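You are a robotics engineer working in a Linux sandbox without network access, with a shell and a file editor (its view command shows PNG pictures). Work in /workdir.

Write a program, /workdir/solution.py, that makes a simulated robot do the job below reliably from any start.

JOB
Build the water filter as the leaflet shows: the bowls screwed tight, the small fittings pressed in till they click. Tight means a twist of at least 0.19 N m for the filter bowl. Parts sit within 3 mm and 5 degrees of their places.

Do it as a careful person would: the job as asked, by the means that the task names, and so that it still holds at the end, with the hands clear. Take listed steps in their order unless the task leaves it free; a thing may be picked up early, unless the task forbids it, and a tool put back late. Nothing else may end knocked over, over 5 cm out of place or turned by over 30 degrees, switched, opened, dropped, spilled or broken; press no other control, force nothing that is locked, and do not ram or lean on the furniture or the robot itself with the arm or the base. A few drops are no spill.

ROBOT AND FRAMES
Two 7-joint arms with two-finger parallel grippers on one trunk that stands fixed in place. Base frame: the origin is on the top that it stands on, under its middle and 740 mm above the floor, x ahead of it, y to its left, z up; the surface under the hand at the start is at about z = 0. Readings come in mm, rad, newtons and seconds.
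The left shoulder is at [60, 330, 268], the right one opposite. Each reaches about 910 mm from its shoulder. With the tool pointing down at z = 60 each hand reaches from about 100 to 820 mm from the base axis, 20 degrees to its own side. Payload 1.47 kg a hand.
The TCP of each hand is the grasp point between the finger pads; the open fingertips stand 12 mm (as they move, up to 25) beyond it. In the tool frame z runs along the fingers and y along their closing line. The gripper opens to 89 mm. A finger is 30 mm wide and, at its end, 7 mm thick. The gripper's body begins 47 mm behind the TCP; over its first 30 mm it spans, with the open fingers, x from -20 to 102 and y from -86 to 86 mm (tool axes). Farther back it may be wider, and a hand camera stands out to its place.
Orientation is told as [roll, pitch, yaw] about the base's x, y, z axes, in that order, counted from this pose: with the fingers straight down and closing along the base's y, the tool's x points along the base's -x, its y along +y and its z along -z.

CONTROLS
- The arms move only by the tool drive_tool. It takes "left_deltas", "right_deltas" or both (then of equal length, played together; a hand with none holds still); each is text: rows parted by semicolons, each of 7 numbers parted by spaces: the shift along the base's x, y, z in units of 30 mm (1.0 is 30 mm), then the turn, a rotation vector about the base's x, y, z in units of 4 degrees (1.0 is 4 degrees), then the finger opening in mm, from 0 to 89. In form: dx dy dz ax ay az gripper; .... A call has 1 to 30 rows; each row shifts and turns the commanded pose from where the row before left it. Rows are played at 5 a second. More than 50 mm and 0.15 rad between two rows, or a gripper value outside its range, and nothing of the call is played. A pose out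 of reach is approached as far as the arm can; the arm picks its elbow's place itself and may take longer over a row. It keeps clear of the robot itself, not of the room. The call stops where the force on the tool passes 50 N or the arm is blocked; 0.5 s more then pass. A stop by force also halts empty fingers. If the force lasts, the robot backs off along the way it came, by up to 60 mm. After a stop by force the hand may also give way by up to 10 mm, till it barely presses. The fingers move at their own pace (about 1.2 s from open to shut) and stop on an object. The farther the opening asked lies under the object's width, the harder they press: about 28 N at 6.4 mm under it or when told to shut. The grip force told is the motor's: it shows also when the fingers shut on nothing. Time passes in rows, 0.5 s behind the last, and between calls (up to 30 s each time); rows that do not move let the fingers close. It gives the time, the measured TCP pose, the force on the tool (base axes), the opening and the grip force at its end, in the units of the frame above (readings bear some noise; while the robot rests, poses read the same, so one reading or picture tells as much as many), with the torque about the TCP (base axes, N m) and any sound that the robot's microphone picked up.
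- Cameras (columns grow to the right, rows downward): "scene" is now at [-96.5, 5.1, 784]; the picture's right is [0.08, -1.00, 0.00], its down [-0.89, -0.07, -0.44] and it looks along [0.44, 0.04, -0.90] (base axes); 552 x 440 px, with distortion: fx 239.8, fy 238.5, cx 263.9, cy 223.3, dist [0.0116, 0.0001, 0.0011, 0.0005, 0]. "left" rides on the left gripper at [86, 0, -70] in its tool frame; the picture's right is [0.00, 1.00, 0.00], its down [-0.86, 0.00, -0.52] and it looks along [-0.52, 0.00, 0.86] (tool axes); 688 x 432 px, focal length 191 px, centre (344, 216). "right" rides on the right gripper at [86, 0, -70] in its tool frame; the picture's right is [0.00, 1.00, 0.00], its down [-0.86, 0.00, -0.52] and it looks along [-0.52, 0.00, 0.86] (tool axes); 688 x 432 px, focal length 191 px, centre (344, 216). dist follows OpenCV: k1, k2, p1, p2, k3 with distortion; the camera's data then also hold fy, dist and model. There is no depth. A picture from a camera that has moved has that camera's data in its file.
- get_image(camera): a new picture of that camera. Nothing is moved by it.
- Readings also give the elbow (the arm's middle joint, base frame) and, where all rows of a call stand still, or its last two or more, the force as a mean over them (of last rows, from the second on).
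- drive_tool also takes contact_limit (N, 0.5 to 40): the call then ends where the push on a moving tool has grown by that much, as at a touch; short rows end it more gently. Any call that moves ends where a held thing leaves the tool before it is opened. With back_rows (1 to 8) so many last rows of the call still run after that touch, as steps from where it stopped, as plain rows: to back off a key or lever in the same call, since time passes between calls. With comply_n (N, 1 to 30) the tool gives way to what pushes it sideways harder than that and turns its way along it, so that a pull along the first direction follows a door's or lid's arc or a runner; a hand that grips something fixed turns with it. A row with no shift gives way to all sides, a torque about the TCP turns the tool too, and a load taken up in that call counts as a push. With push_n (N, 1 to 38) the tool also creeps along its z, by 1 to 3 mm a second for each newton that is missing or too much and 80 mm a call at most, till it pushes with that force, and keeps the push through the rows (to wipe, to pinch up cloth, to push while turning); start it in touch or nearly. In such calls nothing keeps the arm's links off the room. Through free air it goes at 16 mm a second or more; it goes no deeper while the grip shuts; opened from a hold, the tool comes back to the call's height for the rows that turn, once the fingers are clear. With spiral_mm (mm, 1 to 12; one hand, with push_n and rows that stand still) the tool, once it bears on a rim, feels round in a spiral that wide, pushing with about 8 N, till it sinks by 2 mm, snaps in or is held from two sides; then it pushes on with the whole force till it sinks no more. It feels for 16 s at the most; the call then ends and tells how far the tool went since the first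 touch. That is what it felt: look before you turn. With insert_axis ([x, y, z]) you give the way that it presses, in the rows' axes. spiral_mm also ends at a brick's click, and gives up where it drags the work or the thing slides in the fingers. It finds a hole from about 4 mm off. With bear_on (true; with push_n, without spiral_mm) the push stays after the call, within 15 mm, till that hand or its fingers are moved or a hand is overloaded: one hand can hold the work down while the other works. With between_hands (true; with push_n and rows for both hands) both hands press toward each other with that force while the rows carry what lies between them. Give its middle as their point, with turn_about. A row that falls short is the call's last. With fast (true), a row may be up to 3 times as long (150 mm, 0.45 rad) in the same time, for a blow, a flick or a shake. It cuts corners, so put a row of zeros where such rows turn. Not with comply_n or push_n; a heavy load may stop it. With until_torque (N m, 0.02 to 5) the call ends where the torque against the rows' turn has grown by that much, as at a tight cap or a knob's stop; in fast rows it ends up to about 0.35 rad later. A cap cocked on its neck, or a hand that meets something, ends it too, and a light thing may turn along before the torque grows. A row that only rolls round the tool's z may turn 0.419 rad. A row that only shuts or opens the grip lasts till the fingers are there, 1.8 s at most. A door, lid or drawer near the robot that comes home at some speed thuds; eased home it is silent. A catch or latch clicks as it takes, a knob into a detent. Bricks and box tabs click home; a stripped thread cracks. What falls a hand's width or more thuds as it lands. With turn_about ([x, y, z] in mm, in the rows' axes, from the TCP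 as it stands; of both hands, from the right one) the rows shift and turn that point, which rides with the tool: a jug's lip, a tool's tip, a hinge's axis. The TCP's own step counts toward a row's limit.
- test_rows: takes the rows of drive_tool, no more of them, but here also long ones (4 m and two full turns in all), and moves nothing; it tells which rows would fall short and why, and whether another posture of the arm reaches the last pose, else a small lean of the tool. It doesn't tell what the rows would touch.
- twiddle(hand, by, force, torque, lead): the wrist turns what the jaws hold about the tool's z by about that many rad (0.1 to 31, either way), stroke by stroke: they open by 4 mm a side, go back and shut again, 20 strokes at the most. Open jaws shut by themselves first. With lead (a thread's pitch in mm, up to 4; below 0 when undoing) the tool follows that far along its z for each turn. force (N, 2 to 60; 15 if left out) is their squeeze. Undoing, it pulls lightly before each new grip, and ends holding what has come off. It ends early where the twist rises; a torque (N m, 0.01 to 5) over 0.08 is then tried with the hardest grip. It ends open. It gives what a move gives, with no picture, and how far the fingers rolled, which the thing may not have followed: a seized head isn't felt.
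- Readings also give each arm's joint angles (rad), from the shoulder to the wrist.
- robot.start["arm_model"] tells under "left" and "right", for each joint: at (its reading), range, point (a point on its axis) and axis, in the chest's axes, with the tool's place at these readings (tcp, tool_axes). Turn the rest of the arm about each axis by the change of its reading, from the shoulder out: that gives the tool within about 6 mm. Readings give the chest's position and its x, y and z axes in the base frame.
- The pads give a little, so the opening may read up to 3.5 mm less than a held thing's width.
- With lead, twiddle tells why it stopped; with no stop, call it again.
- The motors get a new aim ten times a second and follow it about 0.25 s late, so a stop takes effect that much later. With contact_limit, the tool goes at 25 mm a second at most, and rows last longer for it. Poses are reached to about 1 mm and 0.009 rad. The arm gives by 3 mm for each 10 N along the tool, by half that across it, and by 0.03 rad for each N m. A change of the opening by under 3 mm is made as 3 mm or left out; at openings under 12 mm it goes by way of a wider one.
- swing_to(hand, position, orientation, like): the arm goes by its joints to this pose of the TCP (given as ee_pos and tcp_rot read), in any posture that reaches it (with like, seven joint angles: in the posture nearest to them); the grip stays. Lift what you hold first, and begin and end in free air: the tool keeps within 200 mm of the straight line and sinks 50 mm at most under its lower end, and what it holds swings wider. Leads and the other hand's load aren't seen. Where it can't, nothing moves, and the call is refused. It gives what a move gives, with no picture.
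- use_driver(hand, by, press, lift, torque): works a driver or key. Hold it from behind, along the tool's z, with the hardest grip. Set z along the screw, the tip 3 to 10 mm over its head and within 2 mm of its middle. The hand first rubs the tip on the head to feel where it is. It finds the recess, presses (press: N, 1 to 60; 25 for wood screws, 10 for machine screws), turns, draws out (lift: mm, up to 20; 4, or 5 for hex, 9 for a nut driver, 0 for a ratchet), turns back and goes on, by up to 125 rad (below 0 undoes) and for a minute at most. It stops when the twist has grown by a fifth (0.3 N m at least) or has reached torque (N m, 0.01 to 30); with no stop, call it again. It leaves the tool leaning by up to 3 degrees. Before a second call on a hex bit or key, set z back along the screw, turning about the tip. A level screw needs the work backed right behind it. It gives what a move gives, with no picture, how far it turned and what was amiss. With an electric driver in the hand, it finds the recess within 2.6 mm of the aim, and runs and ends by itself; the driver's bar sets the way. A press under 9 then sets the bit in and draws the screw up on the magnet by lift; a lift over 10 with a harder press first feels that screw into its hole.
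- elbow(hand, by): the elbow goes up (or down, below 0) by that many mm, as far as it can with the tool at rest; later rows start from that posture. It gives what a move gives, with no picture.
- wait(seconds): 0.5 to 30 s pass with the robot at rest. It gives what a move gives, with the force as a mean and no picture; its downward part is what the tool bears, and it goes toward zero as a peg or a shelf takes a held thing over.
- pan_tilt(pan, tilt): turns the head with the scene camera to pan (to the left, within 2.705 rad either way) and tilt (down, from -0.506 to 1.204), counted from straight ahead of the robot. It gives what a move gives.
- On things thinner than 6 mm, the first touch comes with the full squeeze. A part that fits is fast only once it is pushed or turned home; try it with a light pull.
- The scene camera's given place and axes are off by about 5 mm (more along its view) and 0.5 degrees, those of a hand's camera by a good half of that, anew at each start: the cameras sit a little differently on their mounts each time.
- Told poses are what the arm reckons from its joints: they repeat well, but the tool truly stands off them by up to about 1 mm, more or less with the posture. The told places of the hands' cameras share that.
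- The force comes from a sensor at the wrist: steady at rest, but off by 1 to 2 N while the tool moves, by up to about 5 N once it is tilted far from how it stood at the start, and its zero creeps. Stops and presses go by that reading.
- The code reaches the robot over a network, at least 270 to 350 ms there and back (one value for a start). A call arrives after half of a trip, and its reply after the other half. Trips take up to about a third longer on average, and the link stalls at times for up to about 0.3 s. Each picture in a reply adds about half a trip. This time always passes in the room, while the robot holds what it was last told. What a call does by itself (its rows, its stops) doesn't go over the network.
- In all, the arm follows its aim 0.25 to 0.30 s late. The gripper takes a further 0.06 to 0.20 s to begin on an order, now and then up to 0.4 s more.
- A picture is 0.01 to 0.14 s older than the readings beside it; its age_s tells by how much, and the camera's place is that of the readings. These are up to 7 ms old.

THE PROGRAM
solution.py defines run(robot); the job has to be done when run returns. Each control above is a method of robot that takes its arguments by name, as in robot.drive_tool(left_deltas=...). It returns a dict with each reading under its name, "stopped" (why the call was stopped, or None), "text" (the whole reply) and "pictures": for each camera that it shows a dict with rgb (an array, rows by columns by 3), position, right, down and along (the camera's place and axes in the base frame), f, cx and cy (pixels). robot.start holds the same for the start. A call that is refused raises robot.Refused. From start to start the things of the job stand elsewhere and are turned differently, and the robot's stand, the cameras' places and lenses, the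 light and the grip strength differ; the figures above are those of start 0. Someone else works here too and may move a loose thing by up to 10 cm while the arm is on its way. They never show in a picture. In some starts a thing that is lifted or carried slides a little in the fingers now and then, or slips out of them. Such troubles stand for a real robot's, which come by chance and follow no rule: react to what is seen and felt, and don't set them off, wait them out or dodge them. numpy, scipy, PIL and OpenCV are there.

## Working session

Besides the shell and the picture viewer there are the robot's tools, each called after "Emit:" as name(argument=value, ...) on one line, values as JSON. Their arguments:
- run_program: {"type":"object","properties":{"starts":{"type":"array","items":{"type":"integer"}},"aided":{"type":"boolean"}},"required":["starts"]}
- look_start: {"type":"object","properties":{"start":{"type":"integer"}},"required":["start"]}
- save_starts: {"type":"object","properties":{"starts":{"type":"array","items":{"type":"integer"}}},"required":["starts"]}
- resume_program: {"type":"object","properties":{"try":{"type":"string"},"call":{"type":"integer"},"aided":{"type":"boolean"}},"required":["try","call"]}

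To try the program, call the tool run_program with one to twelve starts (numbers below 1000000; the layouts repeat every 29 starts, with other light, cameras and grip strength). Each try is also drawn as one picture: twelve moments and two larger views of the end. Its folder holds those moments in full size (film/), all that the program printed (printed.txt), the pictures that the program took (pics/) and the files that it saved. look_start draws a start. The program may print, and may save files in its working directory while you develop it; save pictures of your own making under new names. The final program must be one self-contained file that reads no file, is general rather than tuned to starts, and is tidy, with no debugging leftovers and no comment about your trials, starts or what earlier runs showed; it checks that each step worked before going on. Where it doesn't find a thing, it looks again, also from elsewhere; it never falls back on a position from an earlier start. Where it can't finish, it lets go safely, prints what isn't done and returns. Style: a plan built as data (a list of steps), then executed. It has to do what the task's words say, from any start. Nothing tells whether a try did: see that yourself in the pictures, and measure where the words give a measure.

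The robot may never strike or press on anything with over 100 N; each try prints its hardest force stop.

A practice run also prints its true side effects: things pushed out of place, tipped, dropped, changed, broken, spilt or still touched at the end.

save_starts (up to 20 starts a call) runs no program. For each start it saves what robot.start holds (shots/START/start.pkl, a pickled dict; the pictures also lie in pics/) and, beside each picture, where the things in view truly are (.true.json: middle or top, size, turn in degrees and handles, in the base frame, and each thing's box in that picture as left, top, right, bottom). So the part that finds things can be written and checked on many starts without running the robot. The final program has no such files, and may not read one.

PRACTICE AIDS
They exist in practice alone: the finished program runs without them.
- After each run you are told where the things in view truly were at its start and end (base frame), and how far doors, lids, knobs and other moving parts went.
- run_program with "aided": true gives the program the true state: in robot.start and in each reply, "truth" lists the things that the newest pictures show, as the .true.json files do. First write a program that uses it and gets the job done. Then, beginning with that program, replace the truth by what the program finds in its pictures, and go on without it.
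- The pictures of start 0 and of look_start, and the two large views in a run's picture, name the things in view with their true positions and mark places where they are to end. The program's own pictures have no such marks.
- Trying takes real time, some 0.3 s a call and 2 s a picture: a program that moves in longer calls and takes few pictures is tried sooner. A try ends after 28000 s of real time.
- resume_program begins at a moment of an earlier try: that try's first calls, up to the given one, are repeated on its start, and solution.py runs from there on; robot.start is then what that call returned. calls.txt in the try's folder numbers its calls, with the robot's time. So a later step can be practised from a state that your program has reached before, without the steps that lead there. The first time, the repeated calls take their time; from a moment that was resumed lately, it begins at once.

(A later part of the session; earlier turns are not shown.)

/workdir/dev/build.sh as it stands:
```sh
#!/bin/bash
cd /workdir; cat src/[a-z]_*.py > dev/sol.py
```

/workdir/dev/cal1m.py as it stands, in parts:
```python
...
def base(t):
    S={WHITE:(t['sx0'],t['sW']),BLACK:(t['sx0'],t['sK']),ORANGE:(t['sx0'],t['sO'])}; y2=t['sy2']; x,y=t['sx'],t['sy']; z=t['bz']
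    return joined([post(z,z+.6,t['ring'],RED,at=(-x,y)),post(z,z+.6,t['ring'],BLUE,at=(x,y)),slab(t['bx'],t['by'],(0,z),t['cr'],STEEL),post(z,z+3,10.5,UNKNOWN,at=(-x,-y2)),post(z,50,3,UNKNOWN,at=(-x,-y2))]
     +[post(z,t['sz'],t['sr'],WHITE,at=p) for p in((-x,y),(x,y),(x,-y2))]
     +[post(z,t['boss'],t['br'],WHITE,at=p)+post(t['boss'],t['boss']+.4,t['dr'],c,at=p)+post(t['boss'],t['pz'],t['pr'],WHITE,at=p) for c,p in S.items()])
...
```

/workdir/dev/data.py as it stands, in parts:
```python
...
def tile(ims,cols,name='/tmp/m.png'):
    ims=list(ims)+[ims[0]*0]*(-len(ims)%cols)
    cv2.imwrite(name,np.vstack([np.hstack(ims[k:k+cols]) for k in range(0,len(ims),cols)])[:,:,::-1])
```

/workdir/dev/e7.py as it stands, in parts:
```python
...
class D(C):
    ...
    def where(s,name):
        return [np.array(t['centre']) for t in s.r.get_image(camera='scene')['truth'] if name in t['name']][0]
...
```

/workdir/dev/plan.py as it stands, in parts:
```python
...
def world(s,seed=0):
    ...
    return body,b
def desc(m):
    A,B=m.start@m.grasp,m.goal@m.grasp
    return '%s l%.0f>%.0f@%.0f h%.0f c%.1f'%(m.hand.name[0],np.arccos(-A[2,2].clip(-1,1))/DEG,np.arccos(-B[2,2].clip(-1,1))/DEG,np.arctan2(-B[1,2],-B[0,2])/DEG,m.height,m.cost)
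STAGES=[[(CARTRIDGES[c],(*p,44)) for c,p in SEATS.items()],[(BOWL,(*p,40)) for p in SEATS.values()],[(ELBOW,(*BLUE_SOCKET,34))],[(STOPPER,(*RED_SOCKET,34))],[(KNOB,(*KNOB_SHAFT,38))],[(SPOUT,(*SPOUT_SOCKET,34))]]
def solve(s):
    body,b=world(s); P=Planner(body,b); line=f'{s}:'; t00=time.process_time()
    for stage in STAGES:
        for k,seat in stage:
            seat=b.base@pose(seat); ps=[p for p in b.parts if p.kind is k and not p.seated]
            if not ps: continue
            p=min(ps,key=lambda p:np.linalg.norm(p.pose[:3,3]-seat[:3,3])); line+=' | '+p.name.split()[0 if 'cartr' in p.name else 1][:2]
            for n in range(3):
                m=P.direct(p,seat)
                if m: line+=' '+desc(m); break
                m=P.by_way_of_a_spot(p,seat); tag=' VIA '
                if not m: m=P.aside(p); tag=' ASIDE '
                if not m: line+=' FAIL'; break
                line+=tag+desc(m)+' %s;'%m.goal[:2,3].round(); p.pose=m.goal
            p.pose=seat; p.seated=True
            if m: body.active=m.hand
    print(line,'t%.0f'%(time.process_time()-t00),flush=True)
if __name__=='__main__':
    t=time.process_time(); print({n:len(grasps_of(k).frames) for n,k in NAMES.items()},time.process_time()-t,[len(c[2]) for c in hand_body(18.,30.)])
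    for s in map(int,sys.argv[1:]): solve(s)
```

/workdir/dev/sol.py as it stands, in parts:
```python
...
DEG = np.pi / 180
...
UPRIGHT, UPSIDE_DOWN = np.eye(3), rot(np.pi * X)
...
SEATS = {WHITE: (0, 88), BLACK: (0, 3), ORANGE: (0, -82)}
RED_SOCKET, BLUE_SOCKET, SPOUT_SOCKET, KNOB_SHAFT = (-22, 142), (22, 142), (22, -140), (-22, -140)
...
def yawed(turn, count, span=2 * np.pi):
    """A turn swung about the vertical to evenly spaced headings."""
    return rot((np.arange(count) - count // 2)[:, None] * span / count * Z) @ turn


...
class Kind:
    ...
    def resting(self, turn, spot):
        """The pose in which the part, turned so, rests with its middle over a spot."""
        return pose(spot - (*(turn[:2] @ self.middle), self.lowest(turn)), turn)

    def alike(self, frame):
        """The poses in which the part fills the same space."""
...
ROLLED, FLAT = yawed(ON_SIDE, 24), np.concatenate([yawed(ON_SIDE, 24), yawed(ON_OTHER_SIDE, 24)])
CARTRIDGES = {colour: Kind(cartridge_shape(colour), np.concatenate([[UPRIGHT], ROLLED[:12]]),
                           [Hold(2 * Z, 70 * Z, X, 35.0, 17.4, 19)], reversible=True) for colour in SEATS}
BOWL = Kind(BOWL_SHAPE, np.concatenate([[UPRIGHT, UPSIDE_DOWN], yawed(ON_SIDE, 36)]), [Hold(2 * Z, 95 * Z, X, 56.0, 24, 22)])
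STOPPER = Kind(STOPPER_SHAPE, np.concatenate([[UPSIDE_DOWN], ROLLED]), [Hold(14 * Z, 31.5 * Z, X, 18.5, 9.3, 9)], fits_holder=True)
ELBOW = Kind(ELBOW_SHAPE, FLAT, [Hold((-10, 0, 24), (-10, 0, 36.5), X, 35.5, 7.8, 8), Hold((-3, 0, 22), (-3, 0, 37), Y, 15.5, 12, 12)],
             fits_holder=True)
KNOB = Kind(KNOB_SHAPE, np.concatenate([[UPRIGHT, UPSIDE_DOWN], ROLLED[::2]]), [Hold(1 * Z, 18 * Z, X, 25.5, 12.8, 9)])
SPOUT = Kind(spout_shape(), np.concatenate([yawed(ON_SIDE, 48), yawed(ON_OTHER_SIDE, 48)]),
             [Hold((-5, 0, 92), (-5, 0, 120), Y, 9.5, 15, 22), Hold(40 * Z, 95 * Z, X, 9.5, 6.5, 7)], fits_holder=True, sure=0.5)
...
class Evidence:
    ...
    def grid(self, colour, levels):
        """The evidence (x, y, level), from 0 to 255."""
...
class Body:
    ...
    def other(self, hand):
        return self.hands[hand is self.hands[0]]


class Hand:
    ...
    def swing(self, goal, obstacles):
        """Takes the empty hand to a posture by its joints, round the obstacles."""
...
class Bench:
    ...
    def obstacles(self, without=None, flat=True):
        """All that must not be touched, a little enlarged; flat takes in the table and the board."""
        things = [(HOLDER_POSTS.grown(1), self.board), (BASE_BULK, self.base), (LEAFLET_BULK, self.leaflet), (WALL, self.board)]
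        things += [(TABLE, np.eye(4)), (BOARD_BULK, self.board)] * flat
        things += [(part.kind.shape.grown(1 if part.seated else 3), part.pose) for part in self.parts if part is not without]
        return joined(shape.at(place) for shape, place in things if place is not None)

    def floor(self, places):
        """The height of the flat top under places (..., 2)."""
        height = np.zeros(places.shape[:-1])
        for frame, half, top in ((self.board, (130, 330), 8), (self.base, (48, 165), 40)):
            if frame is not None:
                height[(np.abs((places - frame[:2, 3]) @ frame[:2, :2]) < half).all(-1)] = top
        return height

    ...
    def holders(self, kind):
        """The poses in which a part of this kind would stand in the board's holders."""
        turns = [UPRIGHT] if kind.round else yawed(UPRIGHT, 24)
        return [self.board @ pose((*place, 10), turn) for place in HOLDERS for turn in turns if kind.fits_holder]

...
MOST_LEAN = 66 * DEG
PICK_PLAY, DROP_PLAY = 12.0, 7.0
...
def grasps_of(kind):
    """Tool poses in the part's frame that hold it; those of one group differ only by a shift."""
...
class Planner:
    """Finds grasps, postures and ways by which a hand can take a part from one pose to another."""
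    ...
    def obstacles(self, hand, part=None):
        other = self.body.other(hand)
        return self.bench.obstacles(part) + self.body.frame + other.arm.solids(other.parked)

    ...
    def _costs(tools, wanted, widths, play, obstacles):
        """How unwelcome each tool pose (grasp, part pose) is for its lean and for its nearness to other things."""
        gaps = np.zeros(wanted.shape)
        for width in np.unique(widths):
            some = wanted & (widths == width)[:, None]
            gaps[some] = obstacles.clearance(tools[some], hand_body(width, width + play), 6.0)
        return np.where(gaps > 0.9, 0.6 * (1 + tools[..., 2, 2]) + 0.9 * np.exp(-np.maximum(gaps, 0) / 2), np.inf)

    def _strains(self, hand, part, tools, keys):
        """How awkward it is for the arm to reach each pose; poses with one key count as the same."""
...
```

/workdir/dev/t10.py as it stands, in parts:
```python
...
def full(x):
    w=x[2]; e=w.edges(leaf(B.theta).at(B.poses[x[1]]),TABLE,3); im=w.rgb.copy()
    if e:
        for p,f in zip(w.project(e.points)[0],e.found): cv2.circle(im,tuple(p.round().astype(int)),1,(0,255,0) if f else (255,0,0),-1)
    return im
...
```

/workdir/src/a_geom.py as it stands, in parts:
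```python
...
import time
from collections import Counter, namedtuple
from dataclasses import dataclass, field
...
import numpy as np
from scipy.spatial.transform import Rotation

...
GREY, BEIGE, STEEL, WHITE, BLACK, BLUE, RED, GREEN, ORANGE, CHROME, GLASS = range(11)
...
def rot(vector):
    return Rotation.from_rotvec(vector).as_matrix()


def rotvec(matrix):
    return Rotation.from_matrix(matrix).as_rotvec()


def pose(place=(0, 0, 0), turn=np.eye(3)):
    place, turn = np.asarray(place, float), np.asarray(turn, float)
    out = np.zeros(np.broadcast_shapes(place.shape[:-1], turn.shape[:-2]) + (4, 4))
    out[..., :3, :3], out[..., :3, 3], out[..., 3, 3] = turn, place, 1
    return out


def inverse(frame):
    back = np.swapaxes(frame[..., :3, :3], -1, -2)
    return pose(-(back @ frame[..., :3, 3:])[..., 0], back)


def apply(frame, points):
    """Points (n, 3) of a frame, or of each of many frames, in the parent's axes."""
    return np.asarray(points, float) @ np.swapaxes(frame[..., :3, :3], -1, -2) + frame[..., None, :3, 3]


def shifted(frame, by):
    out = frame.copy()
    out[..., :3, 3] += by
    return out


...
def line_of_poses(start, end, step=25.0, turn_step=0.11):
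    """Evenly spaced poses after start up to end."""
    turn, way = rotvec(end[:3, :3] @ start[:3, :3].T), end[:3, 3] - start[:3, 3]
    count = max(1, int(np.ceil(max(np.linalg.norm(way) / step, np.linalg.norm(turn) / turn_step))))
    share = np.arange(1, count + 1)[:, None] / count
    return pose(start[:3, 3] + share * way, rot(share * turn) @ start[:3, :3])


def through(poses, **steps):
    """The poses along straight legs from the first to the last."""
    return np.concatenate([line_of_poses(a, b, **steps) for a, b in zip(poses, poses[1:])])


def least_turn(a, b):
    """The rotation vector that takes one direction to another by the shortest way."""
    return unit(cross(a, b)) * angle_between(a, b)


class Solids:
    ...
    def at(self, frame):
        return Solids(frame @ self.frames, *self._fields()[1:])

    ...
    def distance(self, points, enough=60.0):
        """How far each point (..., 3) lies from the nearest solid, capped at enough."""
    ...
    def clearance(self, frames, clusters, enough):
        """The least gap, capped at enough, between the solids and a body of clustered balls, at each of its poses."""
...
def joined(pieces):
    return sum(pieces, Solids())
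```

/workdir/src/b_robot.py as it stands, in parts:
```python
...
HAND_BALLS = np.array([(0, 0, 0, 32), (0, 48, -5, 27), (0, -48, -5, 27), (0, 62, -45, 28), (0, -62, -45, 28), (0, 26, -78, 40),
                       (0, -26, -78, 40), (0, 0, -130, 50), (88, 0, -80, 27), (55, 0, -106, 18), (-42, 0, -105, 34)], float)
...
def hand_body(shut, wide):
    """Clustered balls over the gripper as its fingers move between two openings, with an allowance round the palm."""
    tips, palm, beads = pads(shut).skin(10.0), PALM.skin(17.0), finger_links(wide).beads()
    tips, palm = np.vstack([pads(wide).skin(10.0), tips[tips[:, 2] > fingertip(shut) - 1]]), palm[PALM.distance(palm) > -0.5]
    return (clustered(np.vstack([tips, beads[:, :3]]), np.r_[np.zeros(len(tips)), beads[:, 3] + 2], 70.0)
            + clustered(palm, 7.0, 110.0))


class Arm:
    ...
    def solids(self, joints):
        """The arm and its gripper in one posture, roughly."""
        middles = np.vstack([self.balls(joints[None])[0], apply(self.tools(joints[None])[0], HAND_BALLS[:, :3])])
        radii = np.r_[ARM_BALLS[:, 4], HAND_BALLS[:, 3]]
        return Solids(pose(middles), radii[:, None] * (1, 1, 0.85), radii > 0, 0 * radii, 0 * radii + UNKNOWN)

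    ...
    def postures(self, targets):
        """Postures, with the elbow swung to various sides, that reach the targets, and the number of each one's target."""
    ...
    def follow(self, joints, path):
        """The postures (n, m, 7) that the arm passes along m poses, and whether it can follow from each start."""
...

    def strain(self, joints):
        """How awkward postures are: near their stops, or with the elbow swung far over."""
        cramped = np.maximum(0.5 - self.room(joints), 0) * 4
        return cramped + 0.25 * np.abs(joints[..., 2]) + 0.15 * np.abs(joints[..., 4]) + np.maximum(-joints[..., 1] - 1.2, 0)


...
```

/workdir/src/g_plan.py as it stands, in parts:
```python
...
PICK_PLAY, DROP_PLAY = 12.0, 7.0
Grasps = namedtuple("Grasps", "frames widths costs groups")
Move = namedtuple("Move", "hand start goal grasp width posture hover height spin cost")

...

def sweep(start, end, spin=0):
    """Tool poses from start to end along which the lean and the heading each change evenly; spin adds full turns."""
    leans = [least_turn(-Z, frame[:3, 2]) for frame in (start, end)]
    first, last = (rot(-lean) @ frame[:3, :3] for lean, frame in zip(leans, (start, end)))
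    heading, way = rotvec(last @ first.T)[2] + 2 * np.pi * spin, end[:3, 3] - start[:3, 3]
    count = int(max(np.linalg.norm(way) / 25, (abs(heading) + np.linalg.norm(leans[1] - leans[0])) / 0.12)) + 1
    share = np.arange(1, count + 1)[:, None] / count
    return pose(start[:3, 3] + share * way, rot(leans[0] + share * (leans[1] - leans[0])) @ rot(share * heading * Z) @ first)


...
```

View /tmp/m.png

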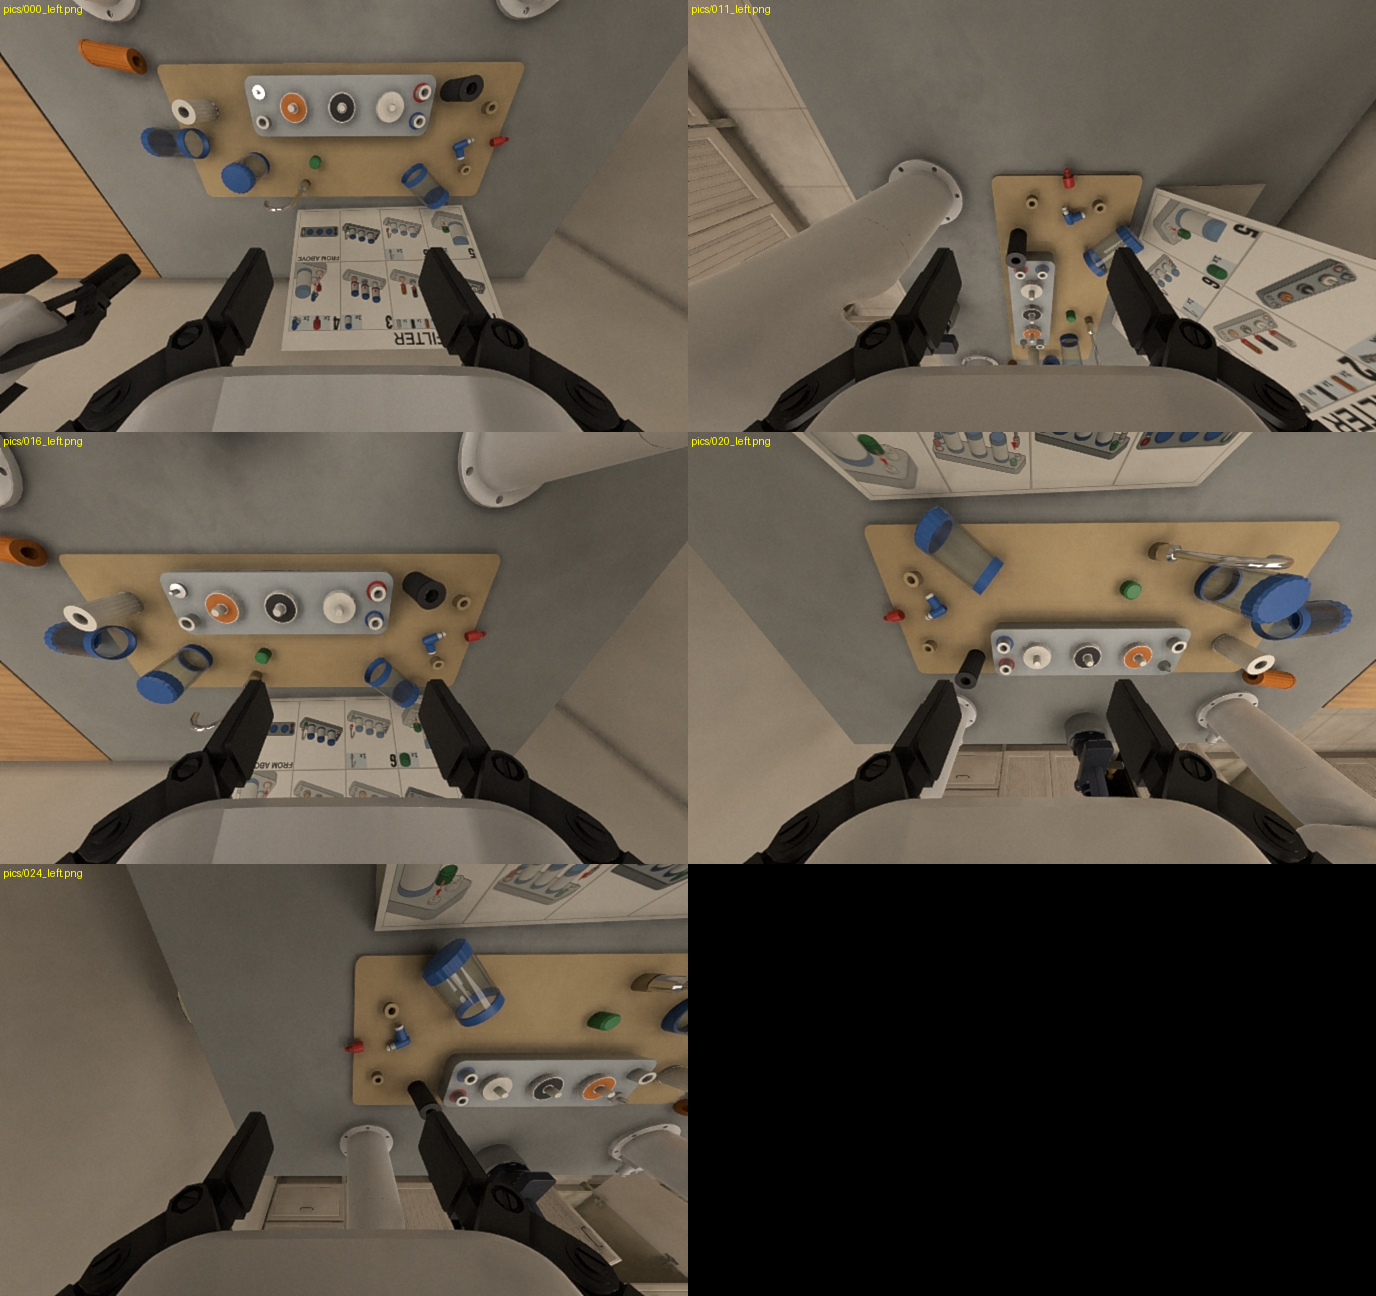

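```bash
cd /workdir
bash dev/build.sh; cd dev; export OMP_NUM_THREADS=1 OPENBLAS_NUM_THREADS=1; cat > t12.py <<'E'
from plan import *
def upto(s,n):
    body,b=world(s); P=Planner(body,b)
    for stage in STAGES[:n]:
        for k,seat in stage:
            ps=[p for p in b.parts if p.kind is k and not p.seated]
            if ps: ps[0].pose=b.base@pose(seat if k is not BOWL else (*seat[:2],32)); ps[0].seated=True
    return body,b,P
def table(s,n):
    body,b,P=upto(s,n); k,seat=STAGES[n][0]; part=[p for p in b.parts if p.kind is k][0]; seat=b.base@pose(seat)
    g=grasps_of(k); goals=k.alike(seat)[:24]; places=goals[None]@g.frames[:,None]; near=b.obstacles(part)+body.frame
    t=time.process_time(); c=P._costs(places,-places[...,2,2]>np.cos(MOST_LEAN),g.widths,DROP_PLAY,near)+g.costs[:,None]; print('start',s,'t',time.process_time()-t)
    for gr in np.unique(g.groups):
        m=np.flatnonzero(g.groups==gr); line=''
        for j in np.flatnonzero(np.isfinite(c[m]).any(0)):
            i=m[c[m,j].argmin()]; T=places[i,j]; st=[P._strains(h,part,T[None],np.zeros(1))[0] for h in body.hands]
            hd=np.arctan2(-T[1,2],-T[0,2]) if T[2,2]>-.999 else np.arctan2(T[1,0],T[0,0])
            line+=' @%.0f:%.1f/%.1f/%.1f'%(hd/DEG,c[i,j],*st)
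        if line: print('lean %.0f cam %s w%.0f'%(np.arccos(-T[2,2].clip(-1,1))/DEG,'up' if T[2,0]>0 else 'low',g.widths[i]),line)
if __name__=='__main__':
    for s in (1,9): table(s,3)
    table(1,2)
E
python t12.py
```

```text
start 1 t 0.3944794639999999
lean 0 cam low w18  @135:1.2/inf/0.2
lean 0 cam low w18  @-45:1.2/inf/0.2
lean 15 cam low w18  @135:1.1/inf/inf @150:1.1/inf/inf @165:1.1/inf/inf
lean 15 cam up w18  @135:1.1/inf/inf @150:1.1/inf/inf @165:1.1/inf/inf
lean 30 cam low w18  @120:1.6/inf/inf @135:1.3/inf/inf @150:1.3/inf/inf @165:1.3/inf/inf @180:0.9/inf/inf
lean 30 cam up w18  @120:1.6/inf/inf @135:1.3/inf/inf @150:1.3/inf/inf @165:1.3/inf/inf @180:0.9/inf/inf
lean 38 cam low w18  @135:1.5/inf/inf @150:1.3/inf/inf @165:1.3/inf/inf @180:1.1/inf/inf @-165:1.3/inf/0.2
lean 38 cam up w18  @135:1.5/inf/inf @150:1.3/inf/inf @165:1.3/inf/inf @180:1.1/inf/inf @-165:1.3/inf/0.2
lean 45 cam low w18  @150:1.6/inf/inf @165:1.4/inf/inf @180:1.3/inf/inf @-165:1.4/inf/0.2
lean 45 cam up w18  @150:1.6/inf/inf @165:1.4/inf/inf @180:1.3/inf/inf @-165:1.4/inf/0.2
lean 52 cam low w18  @165:1.4/inf/inf @180:1.4/inf/inf @-165:1.4/inf/0.4 @-150:1.9/inf/inf
lean 52 cam up w18  @165:1.4/inf/inf @180:1.4/inf/inf @-165:1.4/inf/0.4 @-150:1.9/inf/inf
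lean 60 cam low w18  @165:1.4/inf/inf @180:1.4/inf/1.0 @-165:1.4/0.9/0.5
lean 60 cam up w18  @165:1.4/inf/inf @180:1.4/inf/1.0 @-165:1.4/0.9/0.5
start 9 t 0.12014209799999964
lean 0 cam low w18  @135:1.2/0.9/0.1
lean 0 cam low w18  @-45:1.2/0.9/0.1
lean 15 cam low w18  @135:1.1/inf/inf @150:1.1/inf/inf @165:1.1/inf/inf
lean 15 cam up w18  @135:1.1/inf/inf @150:1.1/inf/inf @165:1.1/inf/inf
lean 30 cam low w18  @120:1.6/inf/inf @135:1.3/inf/inf @150:1.3/inf/inf @165:1.3/inf/inf @180:0.9/inf/0.2
lean 30 cam up w18  @120:1.6/inf/inf @135:1.3/inf/inf @150:1.3/inf/inf @165:1.3/inf/inf @180:0.9/inf/0.2
lean 38 cam low w18  @135:1.5/inf/inf @150:1.3/inf/inf @165:1.3/inf/inf @180:1.1/inf/0.4 @-165:1.3/inf/inf
lean 38 cam up w18  @135:1.5/inf/inf @150:1.3/inf/inf @165:1.3/inf/inf @180:1.1/inf/0.4 @-165:1.3/inf/inf
lean 45 cam low w18  @135:1.6/inf/inf @150:1.6/inf/inf @165:1.4/inf/inf @180:1.3/inf/0.7 @-165:1.4/inf/inf
lean 45 cam up w18  @135:1.6/inf/inf @150:1.6/inf/inf @165:1.4/inf/inf @180:1.3/inf/0.7 @-165:1.4/inf/inf
lean 52 cam low w18  @150:1.9/inf/0.6 @165:1.4/inf/inf @180:1.4/0.9/inf @-165:1.4/inf/inf
lean 52 cam up w18  @150:1.9/inf/0.6 @165:1.4/inf/inf @180:1.4/0.9/inf @-165:1.4/inf/inf
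lean 60 cam low w18  @150:1.8/inf/0.9 @165:1.4/inf/inf @180:1.4/1.0/inf @-165:1.4/inf/inf
lean 60 cam up w18  @150:1.8/inf/0.9 @165:1.4/inf/inf @180:1.4/1.0/inf @-165:1.4/inf/inf
start 1 t 0.03331265399999994
lean 0 cam low w36  @90:0.7/0.7/0.0
lean 0 cam low w36  @-90:0.7/0.7/0.1
lean 15 cam low w36  @90:0.4/1.1/0.2
lean 15 cam up w36  @90:0.4/1.1/0.4
lean 30 cam low w36  @90:0.6/inf/0.4
lean 30 cam up w36  @90:0.6/inf/1.2
lean 38 cam low w36  @90:0.8/inf/0.6
lean 38 cam up w36  @90:0.8/inf/inf
lean 45 cam low w36  @90:0.9/inf/inf
lean 45 cam up w36  @90:0.9/inf/inf
lean 52 cam low w36  @90:0.9/inf/inf
lean 52 cam up w36  @90:0.9/inf/inf
lean 60 cam low w36  @90:1.1/1.0/inf
lean 60 cam up w36  @90:0.9/1.0/inf
lean 30 cam up w16  @-0:0.9/0.2/0.1
lean 30 cam low w16  @-0:0.9/0.0/0.1
lean 38 cam up w16  @-0:0.6/0.2/0.1
lean 38 cam low w16  @-0:0.6/0.0/0.1
lean 45 cam up w16  @-0:0.7/0.3/0.1
lean 45 cam low w16  @-0:0.7/0.0/0.1
lean 52 cam up w16  @-0:0.7/0.2/0.1
lean 52 cam low w16  @-0:0.7/0.0/0.1
lean 60 cam up w16  @-0:0.8/0.3/0.2
lean 60 cam low w16  @-0:0.8/0.2/0.2
```

```bash
cd /workdir/dev; export OMP_NUM_THREADS=1 OPENBLAS_NUM_THREADS=1; cat > t13.py <<'E'
from t12 import *
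body,b=world(1); h=body.hands[1]; rng=np.random.default_rng(0); n=3000
pos=np.c_[rng.uniform(100,520,n),rng.uniform(-450,450,n),rng.uniform(15,120,n)]
lean=rng.uniform(0,66,n)*DEG; hd=rng.uniform(0,7,n); R=rot(lean[:,None]*np.c_[-np.sin(hd),np.cos(hd),0*hd])@rot(rng.uniform(0,6.28,n)[:,None]*Z)@TOOL_DOWN
T=pose(pos,R); t=time.process_time(); q,w=h.arm.postures(T); print(time.process_time()-t,len(q))
gaps=h.arm.clearance(q,h.arm.column+TABLE); s=np.full(n,np.inf); np.minimum.at(s,w[gaps>8],(0.5*h.arm.strain(q)+np.exp(-gaps/15))[gaps>8])
W=pos-270*R[:,:,2]-h.arm.foot; rho=np.hypot(W[:,0],W[:,1]); rt=np.hypot(*(pos-h.arm.foot)[:,:2].T)
import matplotlib; matplotlib.use('Agg'); import matplotlib.pyplot as plt
f,a=plt.subplots(1,2,figsize=(14,6)); ok=np.isfinite(s)
a[0].scatter(rho[~ok],W[~ok,2],c='r',s=8); a[0].scatter(rho[ok],W[ok,2],c=s[ok],s=8,vmax=1.2); a[0].grid()
a[1].scatter(rho[~ok],rt[~ok],c='r',s=8); m=a[1].scatter(rho[ok],rt[ok],c=s[ok],s=8,vmax=1.2); plt.colorbar(m); a[1].grid(); plt.tight_layout(); plt.savefig('/tmp/m.png',dpi=80)
E
python t13.py
```

```text
4.479011157 19357Traceback (most recent call last):
  File "/workdir/dev/t13.py", line 8, in <module>
    import matplotlib; matplotlib.use('Agg'); import matplotlib.pyplot as plt
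    ^^^^^^^^^^^^^^^^^
ModuleNotFoundError: No module named 'matplotlib'
```

View /tmp/m.png

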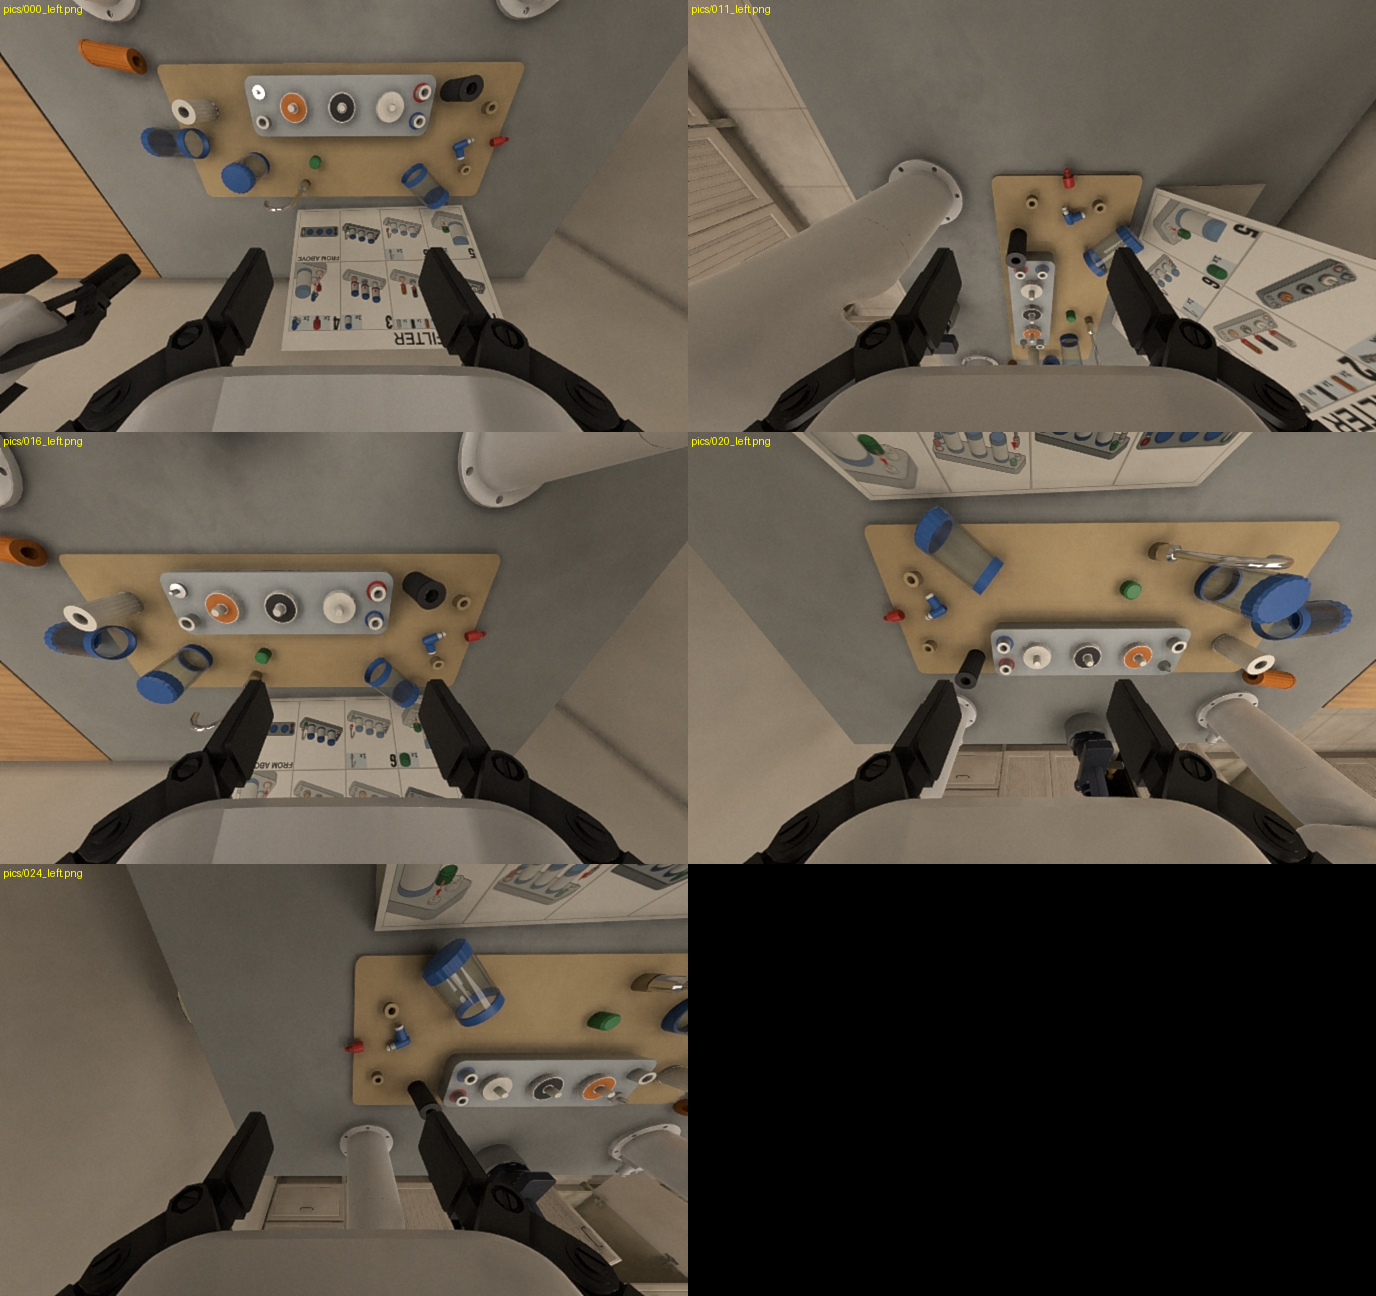

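```bash
cd /workdir/dev; export OMP_NUM_THREADS=1 OPENBLAS_NUM_THREADS=1; sed -i '/matplotlib/,$d' t13.py; cat >> t13.py <<'E'
for lo,hi in ((0,25),(25,45),(45,66)):
  print(lo,hi,end=': ')
  for r in list(range(100,330,25))+list(range(600,900,40)):
    m=(rho>=r)&(rho<r+(25 if r<500 else 40))&(lean>lo*DEG)&(lean<hi*DEG); ok=np.isfinite(s[m])
    if m.sum(): print('%d:%.0f%%/%.1f'%(r,100*ok.mean(),np.median(s[m][ok]) if ok.any() else 9),end=' ')
  print()
d=np.linalg.norm(W-268*Z,axis=1)
print([(r,round(np.isfinite(s[(d>r)&(d<r+15)]).mean(),2),round(np.median(s[(d>r)&(d<r+15)]),2)) for r in range(630,760,15)])
E
python t13.py 2>&1 | sed 's/np.float64//g'
```

```text
4.343919603000001 19357
0 25: 100:0%/9.0 125:0%/9.0 150:0%/9.0 175:0%/9.0 200:31%/0.9 225:94%/0.8 250:100%/0.6 275:100%/0.4 300:100%/0.3 325:100%/0.1 600:100%/0.0 640:100%/0.0 680:100%/0.0 720:9%/0.2 760:0%/9.0 800:0%/9.0 840:0%/9.0 880:0%/9.0 
25 45: 100:0%/9.0 125:5%/0.9 150:19%/0.8 175:38%/0.6 200:48%/0.6 225:93%/0.4 250:100%/0.6 275:100%/0.4 300:100%/0.2 325:100%/0.2 600:100%/0.1 640:100%/0.1 680:98%/0.1 720:15%/0.1 760:0%/9.0 800:0%/9.0 840:0%/9.0 880:0%/9.0 
45 66: 100:0%/9.0 125:17%/1.1 150:45%/0.8 175:53%/0.7 200:59%/0.6 225:100%/0.7 250:100%/0.5 275:100%/0.3 300:100%/0.2 325:100%/0.1 600:100%/0.1 640:100%/0.1 680:98%/0.1 720:4%/0.1 760:0%/9.0 800:0%/9.0 840:0%/9.0 880:0%/9.0 
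[(630, (1.0), (0.05)), (645, (1.0), (0.05)), (660, (1.0), (0.06)), (675, (1.0), (0.07)), (690, (1.0), (0.06)), (705, (0.98), (0.06)), (720, (0.53), (0.74)), (735, (0.0), (inf)), (750, (0.0), (inf))]
```

```bash
cd /workdir; python - <<'E'
s=open('src/g_plan.py').read()
head=s[:s.index('def sweep(')]
head=head.replace('''Move = namedtuple("Move", "hand start goal grasp width posture hover height spin cost")''','''# A place where a part can rest: its like poses there, what each (hand, grasp, pose) costs, and what going there costs.
Station = namedtuple("Station", "poses costs toll")
Move = namedtuple("Move", "hand start goal grasp width posture hover height spin")''')
new='''def sweep(start, end, centre, spin):
    """Tool poses from start to end on an arc round a centre; lean and heading change evenly, and spin adds full turns."""
    leans = [least_turn(-Z, frame[:3, 2]) for frame in (start, end)]
    first, last = (rot(-lean) @ frame[:3, :3] for lean, frame in zip(leans, (start, end)))
    heading = rotvec(last @ first.T)[2] + 2 * np.pi * spin
    count = int(max(np.linalg.norm((end - start)[:3, 3]) / 24, (abs(heading) + np.linalg.norm(leans[1] - leans[0])) / 0.12)) + 1
    share = np.arange(1, count + 1)[:, None] / count
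    near, far = (np.array([np.hypot(x, y), np.arctan2(y, x), z]) for x, y, z in (start[:3, 3] - centre, end[:3, 3] - centre))
    radius, bearing, height = (near + share * (far - near)).T
    return pose(centre + np.column_stack([radius * np.cos(bearing), radius * np.sin(bearing), height]),
                rot(leans[0] + share * (leans[1] - leans[0])) @ rot(share * heading * Z) @ first)


def at_height(frame, height):
    return shifted(frame, (height - frame[2, 3]) * Z)


def clear_above(tool, obstacles):
    """The lowest pose straight above the tool's from which the open hand can swing."""
    above = shifted(np.tile(tool, (14, 1, 1)), np.arange(60, 270, 15)[:, None] * Z)
    gaps = (obstacles.distance(apply(above, HAND_BALLS[:, :3]), 80.0) - HAND_BALLS[:, 3]).min(1)
    return above[np.minimum(gaps, 26).argmax()]


class Planner:
    """Finds the grasps, postures and ways by which the hands can take one part elsewhere."""

    def __init__(self, body, bench, part, whim=0.0):
        self.body, self.bench, self.part = body, bench, part
        self.grasps, self.near = grasps_of(part.kind), bench.obstacles(part) + body.frame
        self.obstacles = [self.near + other.arm.solids(other.parked) for other in body.hands[::-1]]
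        self.whims = np.random.default_rng(int(100 * whim)).uniform(0, whim, (2, self.grasps.groups.max() + 1))[:, self.grasps.groups, None]
        self.start = self.station(part.kind.alike(part.pose), 0.0, PICK_PLAY)

    def station(self, poses, toll, play=PICK_PLAY):
        """Rates the grasps at like poses by their lean, their nearness to other things and the arm's reach."""
        tools = poses[None] @ self.grasps.frames[:, None]
        leans, wrists = np.arccos(np.clip(-tools[..., 2, 2], -1, 1)), tools[..., :3, 3] - 270 * tools[..., :3, 2]
        costs = np.array([hand.arm.awkwardness(wrists) for hand in self.body.hands])
        gaps, wanted = np.zeros(leans.shape), (leans < MOST_LEAN) & np.isfinite(costs).any(0)
        for width in np.unique(self.grasps.widths):
            some = wanted & (self.grasps.widths == width)[:, None]
            gaps[some] = self.near.clearance(tools[some], hand_body(width, width + play), 6.0)
        free = gaps > 0.9
        costs[:, ~free] = np.inf
        for own, obstacles in zip(costs, self.obstacles):
            room = obstacles.distance(wrists[free] + 30 * tools[free][:, :3, 2], 130.0) - 50
            own[free] += np.where(room > 8, np.exp(-np.maximum(room, 0) / 25), np.inf)
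        return Station(poses, costs + 0.4 * leans + 1.2 * np.exp(-np.maximum(gaps, 0) / 2) + self.grasps.costs[:, None] / 2 + self.whims, toll)

    def spots(self):
        """Places on a flat top with room round them, the best first."""
        kind, places = self.part.kind, np.array(list(product(np.arange(140, 470, 15.0), np.arange(-500, 501, 15.0))))
        radius = np.linalg.norm(kind.skin - kind.middle, axis=1).max() + 12
        floors = self.bench.floor(places[:, None] + radius * yawed(UPRIGHT, 12)[:, :2, 0])
        spots = np.column_stack([places, floors[:, 0]])[(np.ptp(floors, axis=1) == 0) & (floors[:, 0] < 20)]
        gaps = (self.bench.obstacles(self.part, flat=False) + self.body.frame).distance(spots + 20 * Z, radius + 65)
        worth = gaps - 0.05 * np.linalg.norm(spots - self.part.pose[:3, 3], axis=1) - 0.2 * np.abs(spots[:, 0] - 340) - 0.05 * np.abs(spots[:, 1])
        worth[gaps < radius + 8] = -np.inf
        while np.isfinite(worth).any():
            best = spots[worth.argmax()]
            yield best
            worth[np.linalg.norm(spots - best, axis=1) < 130] = -np.inf

    def stands(self):
        """Stations in which the part stands upright, on a flat top or in a free holder."""
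        kind = self.part.kind
        if not kind.fits_holder:
            return [self.station(kind.alike(kind.resting(UPRIGHT, spot))[:24], 1.0) for spot in islice(self.spots(), 4)]
        others = joined(part.kind.shape.at(part.pose) for part in self.bench.parts if part is not self.part and part.pose is not None)
        return [self.station(kind.alike(one), 1.4) for one in self.bench.holders(kind) if others.distance(one[:3, 3] + 20 * Z) > 25]

    def beds(self):
        """Stations in which the part lies on a flat top."""
        kind = self.part.kind
        return [self.station(kind.resting(turn, spot)[None], 1.4) for spot in islice(self.spots(), 3) for turn in (ROLLED if kind.round else FLAT)[::2]]

    def towards(self, seat):
        """The first move on the best way to the seat, or None; further stations are tried while the way is poor."""
        stations = [self.start, self.station(self.part.kind.alike(seat)[:24], 1.0, DROP_PLAY)]
        for more, most in ((list, 3.3), (self.stands, 6.0), (self.beds, np.inf)):
            stations += more()
            if move := self._first_move(stations, [1], most):
                return move
        return None

    def aside(self):
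        """A move that sets the part down at least a hand's width away, or None."""
        far = [one for one in self.stands() + self.beds() if np.linalg.norm((one.poses[0] - self.part.pose)[:3, 3]) > 110]
        return self._first_move([self.start] + far, range(1, len(far) + 1), np.inf) if far else None

    def _first_move(self, stations, ends, most):
        """Works out the cheapest chain of moves from the first station to one of the ends, learning from those that fail."""
        moves = {}
        for _ in range(60):
            least = np.array([station.costs.min(2).ravel() for station in stations], np.float32)
            steps = np.array([(row + least).min(1) for row in least]) + [station.toll for station in stations]
            totals, before = dijkstra(steps, indices=0, return_predecessors=True)
            end = min(ends, key=totals.__getitem__)
            if totals[end] >= most:
                return None
            while (leg := (before[end], end)) in moves and leg[0]:
                end = leg[0]
            if leg in moves:
                self.total = totals[ends[0]]
                return moves[leg]
            if move := self._try(stations[leg[0]], stations[leg[1]]):
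                moves[leg] = move
        return None

    def _try(self, source, target):
        """Works out the cheapest move between two stations; where that fails, it is made dearer."""
        totals = source.costs.min(2) + target.costs.min(2) + 0.2 * np.array([[hand is not self.body.active] for hand in self.body.hands])
        side, number = np.unravel_index(totals.argmin(), totals.shape)
        hand, grasp, group = self.body.hands[side], self.grasps.frames[number], self.grasps.groups == self.grasps.groups[number]
        alike = np.einsum("aij,bij->ab", source.poses[:, :3, :3], target.poses[:, :3, :3])
        totals = source.costs[side, number, :, None] + target.costs[side, number] - 0.05 * alike
        ends = list(zip((source, target), np.unravel_index(totals.argmin(), totals.shape)))
        for station, k in ends:
            joints = hand.arm.postures([station.poses[k] @ grasp])[0]
            if not len(joints) or hand.arm.clearance(joints, self.obstacles[side]).max() < 8:
                station.costs[side, group, k] = np.inf
                return None
        move = self._worked_out(hand, self.obstacles[side], *(station.poses[k] for station, k in ends), grasp, self.grasps.widths[number])
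        for station, k in ends * (move is None):
            station.costs[side, group, k] += 0.3
        return move

    def _worked_out(self, hand, obstacles, start, goal, grasp, width):
        """The move with its heights and the arm's first posture, or None where there is no free way."""
        arm, kind, pick, place = hand.arm, self.part.kind, start @ grasp, goal @ grasp
        hover, leave = clear_above(pick, obstacles + kind.shape.at(start)), clear_above(place, obstacles + kind.shape.at(goal))
        if any(obstacles.clearance(leg, hand_body(width, width + play), 1.0).min() < 0.8
               for leg, play in ((line_of_poses(hover, pick, 12), PICK_PLAY), (line_of_poses(leave, place, 12), DROP_PLAY))):
            self.why = "vertical"
            return None
        starts = arm.postures([hover])[0]
        heading = rotvec(sweep(pick, place, arm.foot, 0)[0, :3, :3] @ pick[:3, :3].T)[2]
        self.why = "carry"
        for spin in (0, -np.sign(heading)):
            for height in max(pick[2, 3], place[2, 3] + 15) + np.arange(30, 200, 15):
                across = sweep(at_height(pick, height), at_height(place, height), arm.foot, spin)
                if (obstacles.clearance(across @ inverse(grasp), kind.body, 17.0).min() > 16
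                        and obstacles.clearance(across, hand_body(width, width), 11.0).min() > 10):
                    break
            else:
                continue
            path = np.concatenate([through([hover, pick, at_height(pick, height)], step=40), across, through([across[-1], place, leave], step=40)])
            passed, fine = arm.follow(starts, path)
            self.why = "follow"
            if fine.any():
                passed = passed[fine]
                self.why = "armgap"
                gaps = arm.clearance(passed.reshape(-1, 7), obstacles).reshape(len(passed), -1).min(1)
                effort = arm.strain(passed).max(1) + 2 * np.exp(-gaps / 15) + 0.03 * np.abs(starts[fine] - hand.joints).sum(1)
                best = np.where(gaps > 8, effort, np.inf).argmin()
                if gaps[best] > 8:
                    self.why = "ok"
                    return Move(hand, start, goal, grasp, width, starts[fine][best], hover, height, spin)
        return None
'''
open('src/g_plan.py','w').write(head+new)
s=open('src/b_robot.py').read()
s=s.replace('''    def strain(self, joints):''','''    def awkwardness(self, wrists):
        """A quick guess at the strain from where the wrist is."""
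        near, far = np.linalg.norm((wrists - self.foot)[..., :2], axis=-1), np.linalg.norm(wrists - self.foot - 268 * Z, axis=-1)
        return (np.interp(near, (140, 210, 250, 350), (2.0, 1.0, 0.5, 0.0), left=np.inf)
                + np.interp(far, (660, 715), (0.0, 0.6), right=np.inf))

    def strain(self, joints):''')
open('src/b_robot.py','w').write(s)
s=open('src/a_geom.py').read()
s=s.replace('from scipy.spatial','from scipy.sparse.csgraph import dijkstra\nfrom scipy.spatial').replace('Counter, namedtuple','namedtuple')
open('src/a_geom.py','w').write(s)
s=open('dev/plan.py').read()
s=s[:s.index('def desc')]+'''def desc(m):
    A,B=m.start@m.grasp,m.goal@m.grasp
    return '%s%.0f>%.0f@%.0f h%.0f'%(m.hand.name[0],np.arccos(-A[2,2].clip(-1,1))/DEG,np.arccos(-B[2,2].clip(-1,1))/DEG,np.arctan2(-B[1,2],-B[0,2])/DEG,m.height)
STAGES=[[(CARTRIDGES[c],(*SEATS[c],44)) for c in (BLACK,WHITE,ORANGE)],*[[(BOWL,(*SEATS[c],40))] for c in (BLACK,WHITE,ORANGE)],[(STOPPER,(*RED_SOCKET,34))],[(ELBOW,(*BLUE_SOCKET,34))],[(KNOB,(*KNOB_SHAFT,38))],[(SPOUT,(*SPOUT_SOCKET,34))]]
import collections
WHY=collections.Counter(); _w=Planner._worked_out
def _wo(s,*a):
    m=_w(s,*a); WHY[s.why]+=1; return m
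Planner._worked_out=_wo
def solve(s,seed=0):
    body,b=world(s,seed); line=f'{s}:'; t00=time.process_time(); WHY.clear()
    for stage in STAGES:
        todo=[(k,b.base@pose(seat)) for k,seat in stage if any(p.kind is k for p in b.parts)]; n=0
        while todo:
            n+=1; cands=[(p,seat,i) for i,(k,seat) in enumerate(todo) for p in sorted(b.parts,key=lambda p:np.linalg.norm(p.pose[:3,3]-seat[:3,3])) if p.kind is k and not p.seated]
            m=None
            for p,seat,i in cands:
                nm=p.name.split()[0 if 'cartr' in p.name else 1][:2]
                P=Planner(body,b,p); m=P.towards(seat)
                if m: break
                line+=' (no %s)'%nm
            if not m or n>8: line+=' FAIL'; p,seat,i=cands[0]; p.pose=seat; p.seated=True; todo.pop(i); continue
            line+=' '+nm+':'+desc(m)+' c%.1f'%P.total; p.pose=m.goal; body.active=m.hand
            if np.linalg.norm((m.goal-seat)[:3,3])<1 or (p.kind.reversible and np.linalg.norm((m.goal-seat)[:2,3])<1):
                p.seated=True; p.pose=shifted(seat,-8*Z*(p.kind is BOWL)); todo.pop(i); line+=' |'
            else: line+=' %s(%d,%d);'%('UP' if m.goal[2,2]>.9 else 'BED',*m.goal[:2,3])
    print(line,'t%.0f'%(time.process_time()-t00),dict(WHY),flush=True)
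if __name__=='__main__':
    for s in map(int,sys.argv[1:]): solve(s)
'''
open('dev/plan.py','w').write(s)
E
bash dev/build.sh; cd dev; export OMP_NUM_THREADS=1 OPENBLAS_NUM_THREADS=1; (timeout 280 python plan.py 0 2 4 > /tmp/a.txt 2>&1 &  timeout 280 python plan.py 1 3 9 > /tmp/b.txt 2>&1; wait); cat /tmp/a.txt /tmp/b.txt
```

```text
0: bl:l15>15@-45 h147 c1.6 | wh:l30>60@45 h205 c2.4 | or:l38>52@-75 h139 c2.3 | bo:r0>0@-120 h198 c3.7 BED(430,-377); bo:r0>0@-180 h233 c1.4 | bo:r52>38@0 h228 c2.0 | bo:r30>60@-60 h207 c1.8 | st:l38>52@45 h118 c3.9 | el:r15>15@-90 h82 c10.2 BED(404,315); el:l38>52@30 h93 c6.5 UP(368,410); el:l45>45@-0 h165 c2.5 | kn:l0>0@-180 h196 c1.8 | sp:l4>0@-180 h201 c1.5 | t15 {'ok': 19, 'carry': 1, 'follow': 2}
2: bl:r30>30@-15 h141 c1.7 | wh:r30>30@45 h186 c1.6 | or:r38>52@-45 h139 c2.6 | bo:r30>60@0 h207 c1.9 | bo:r30>60@0 h207 c1.8 | bo:r33>60@0 h235 c2.9 | st:l15>15@120 h189 c6.7 BED(326,-200); st:r60>30@45 h200 c3.5 | el:l38>52@60 h93 c6.5 UP(248,321); el:l45>45@-0 h165 c2.5 | kn:l0>0@-180 h196 c1.8 | sp:l4>0@-180 h201 c1.5 | t8 {'ok': 14, 'carry': 2}
4: bl:l45>45@0 h140 c2.0 | wh:l38>52@45 h199 c2.4 | or:l30>30@-30 h141 c1.7 | bo:l30>60@0 h207 c1.9 | bo:l30>60@0 h207 c2.2 | bo:r30>60@-45 h207 c1.9 | st:l38>52@30 h148 c3.7 | (no el) FAIL kn:l0>0@-180 h196 c1.8 | sp:l4>0@-180 h201 c1.5 | t7 {'vertical': 35, 'carry': 3, 'follow': 3, 'ok': 9}
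1: bl:r15>15@-30 h154 c1.6 | wh:r30>30@45 h193 c1.6 | (no or) FAIL bo:r0>0@-180 h233 c1.4 | bo:r30>60@0 h207 c2.0 | bo:r30>60@-45 h207 c1.9 | st:l52>38@30 h153 c3.5 | el:l0>0@-180 h201 c9.2 BED(329,-224); el:r60>30@-45 h203 c6.2 UP(248,321); el:l45>45@-0 h165 c2.5 | kn:l0>0@-180 h196 c1.8 | sp:l4>0@-180 h201 c1.5 | t21 {'vertical': 63, 'ok': 19, 'follow': 38, 'armgap': 11, 'carry': 2}
3: (no bl) wh:l30>60@-105 h138 c2.3 | bl:l45>45@30 h221 c5.9 | or:l0>0@-180 h157 c1.4 | bo:r0>0@-120 h128 c3.7 BED(430,-452); bo:r30>60@0 h207 c1.8 | bo:l30>60@15 h222 c1.8 | bo:r30>60@-60 h207 c1.8 | st:l60>30@45 h125 c3.5 | el:l52>38@15 h97 c6.3 UP(368,410); el:l45>45@-0 h165 c2.5 | kn:l0>0@-180 h196 c2.4 | sp:l4>0@-180 h201 c1.5 | t20 {'armgap': 46, 'follow': 30, 'ok': 21, 'carry': 3}
9: bl:r30>30@-30 h141 c1.7 | wh:l15>15@-15 h192 c1.7 | or:r45>45@-15 h140 c2.0 | bo:r33>60@0 h207 c2.4 | bo:r15>15@30 h251 c1.7 | bo:r30>60@-30 h207 c1.9 | st:l30>30@120 h190 c7.3 BED(311,-230); st:r52>38@30 h198 c3.3 | (no el) FAIL kn:r52>52@-30 h196 c2.9 | sp:l11>15@-0 h201 c1.7 | t12 {'ok': 12, 'vertical': 45, 'carry': 12, 'follow': 3}
```

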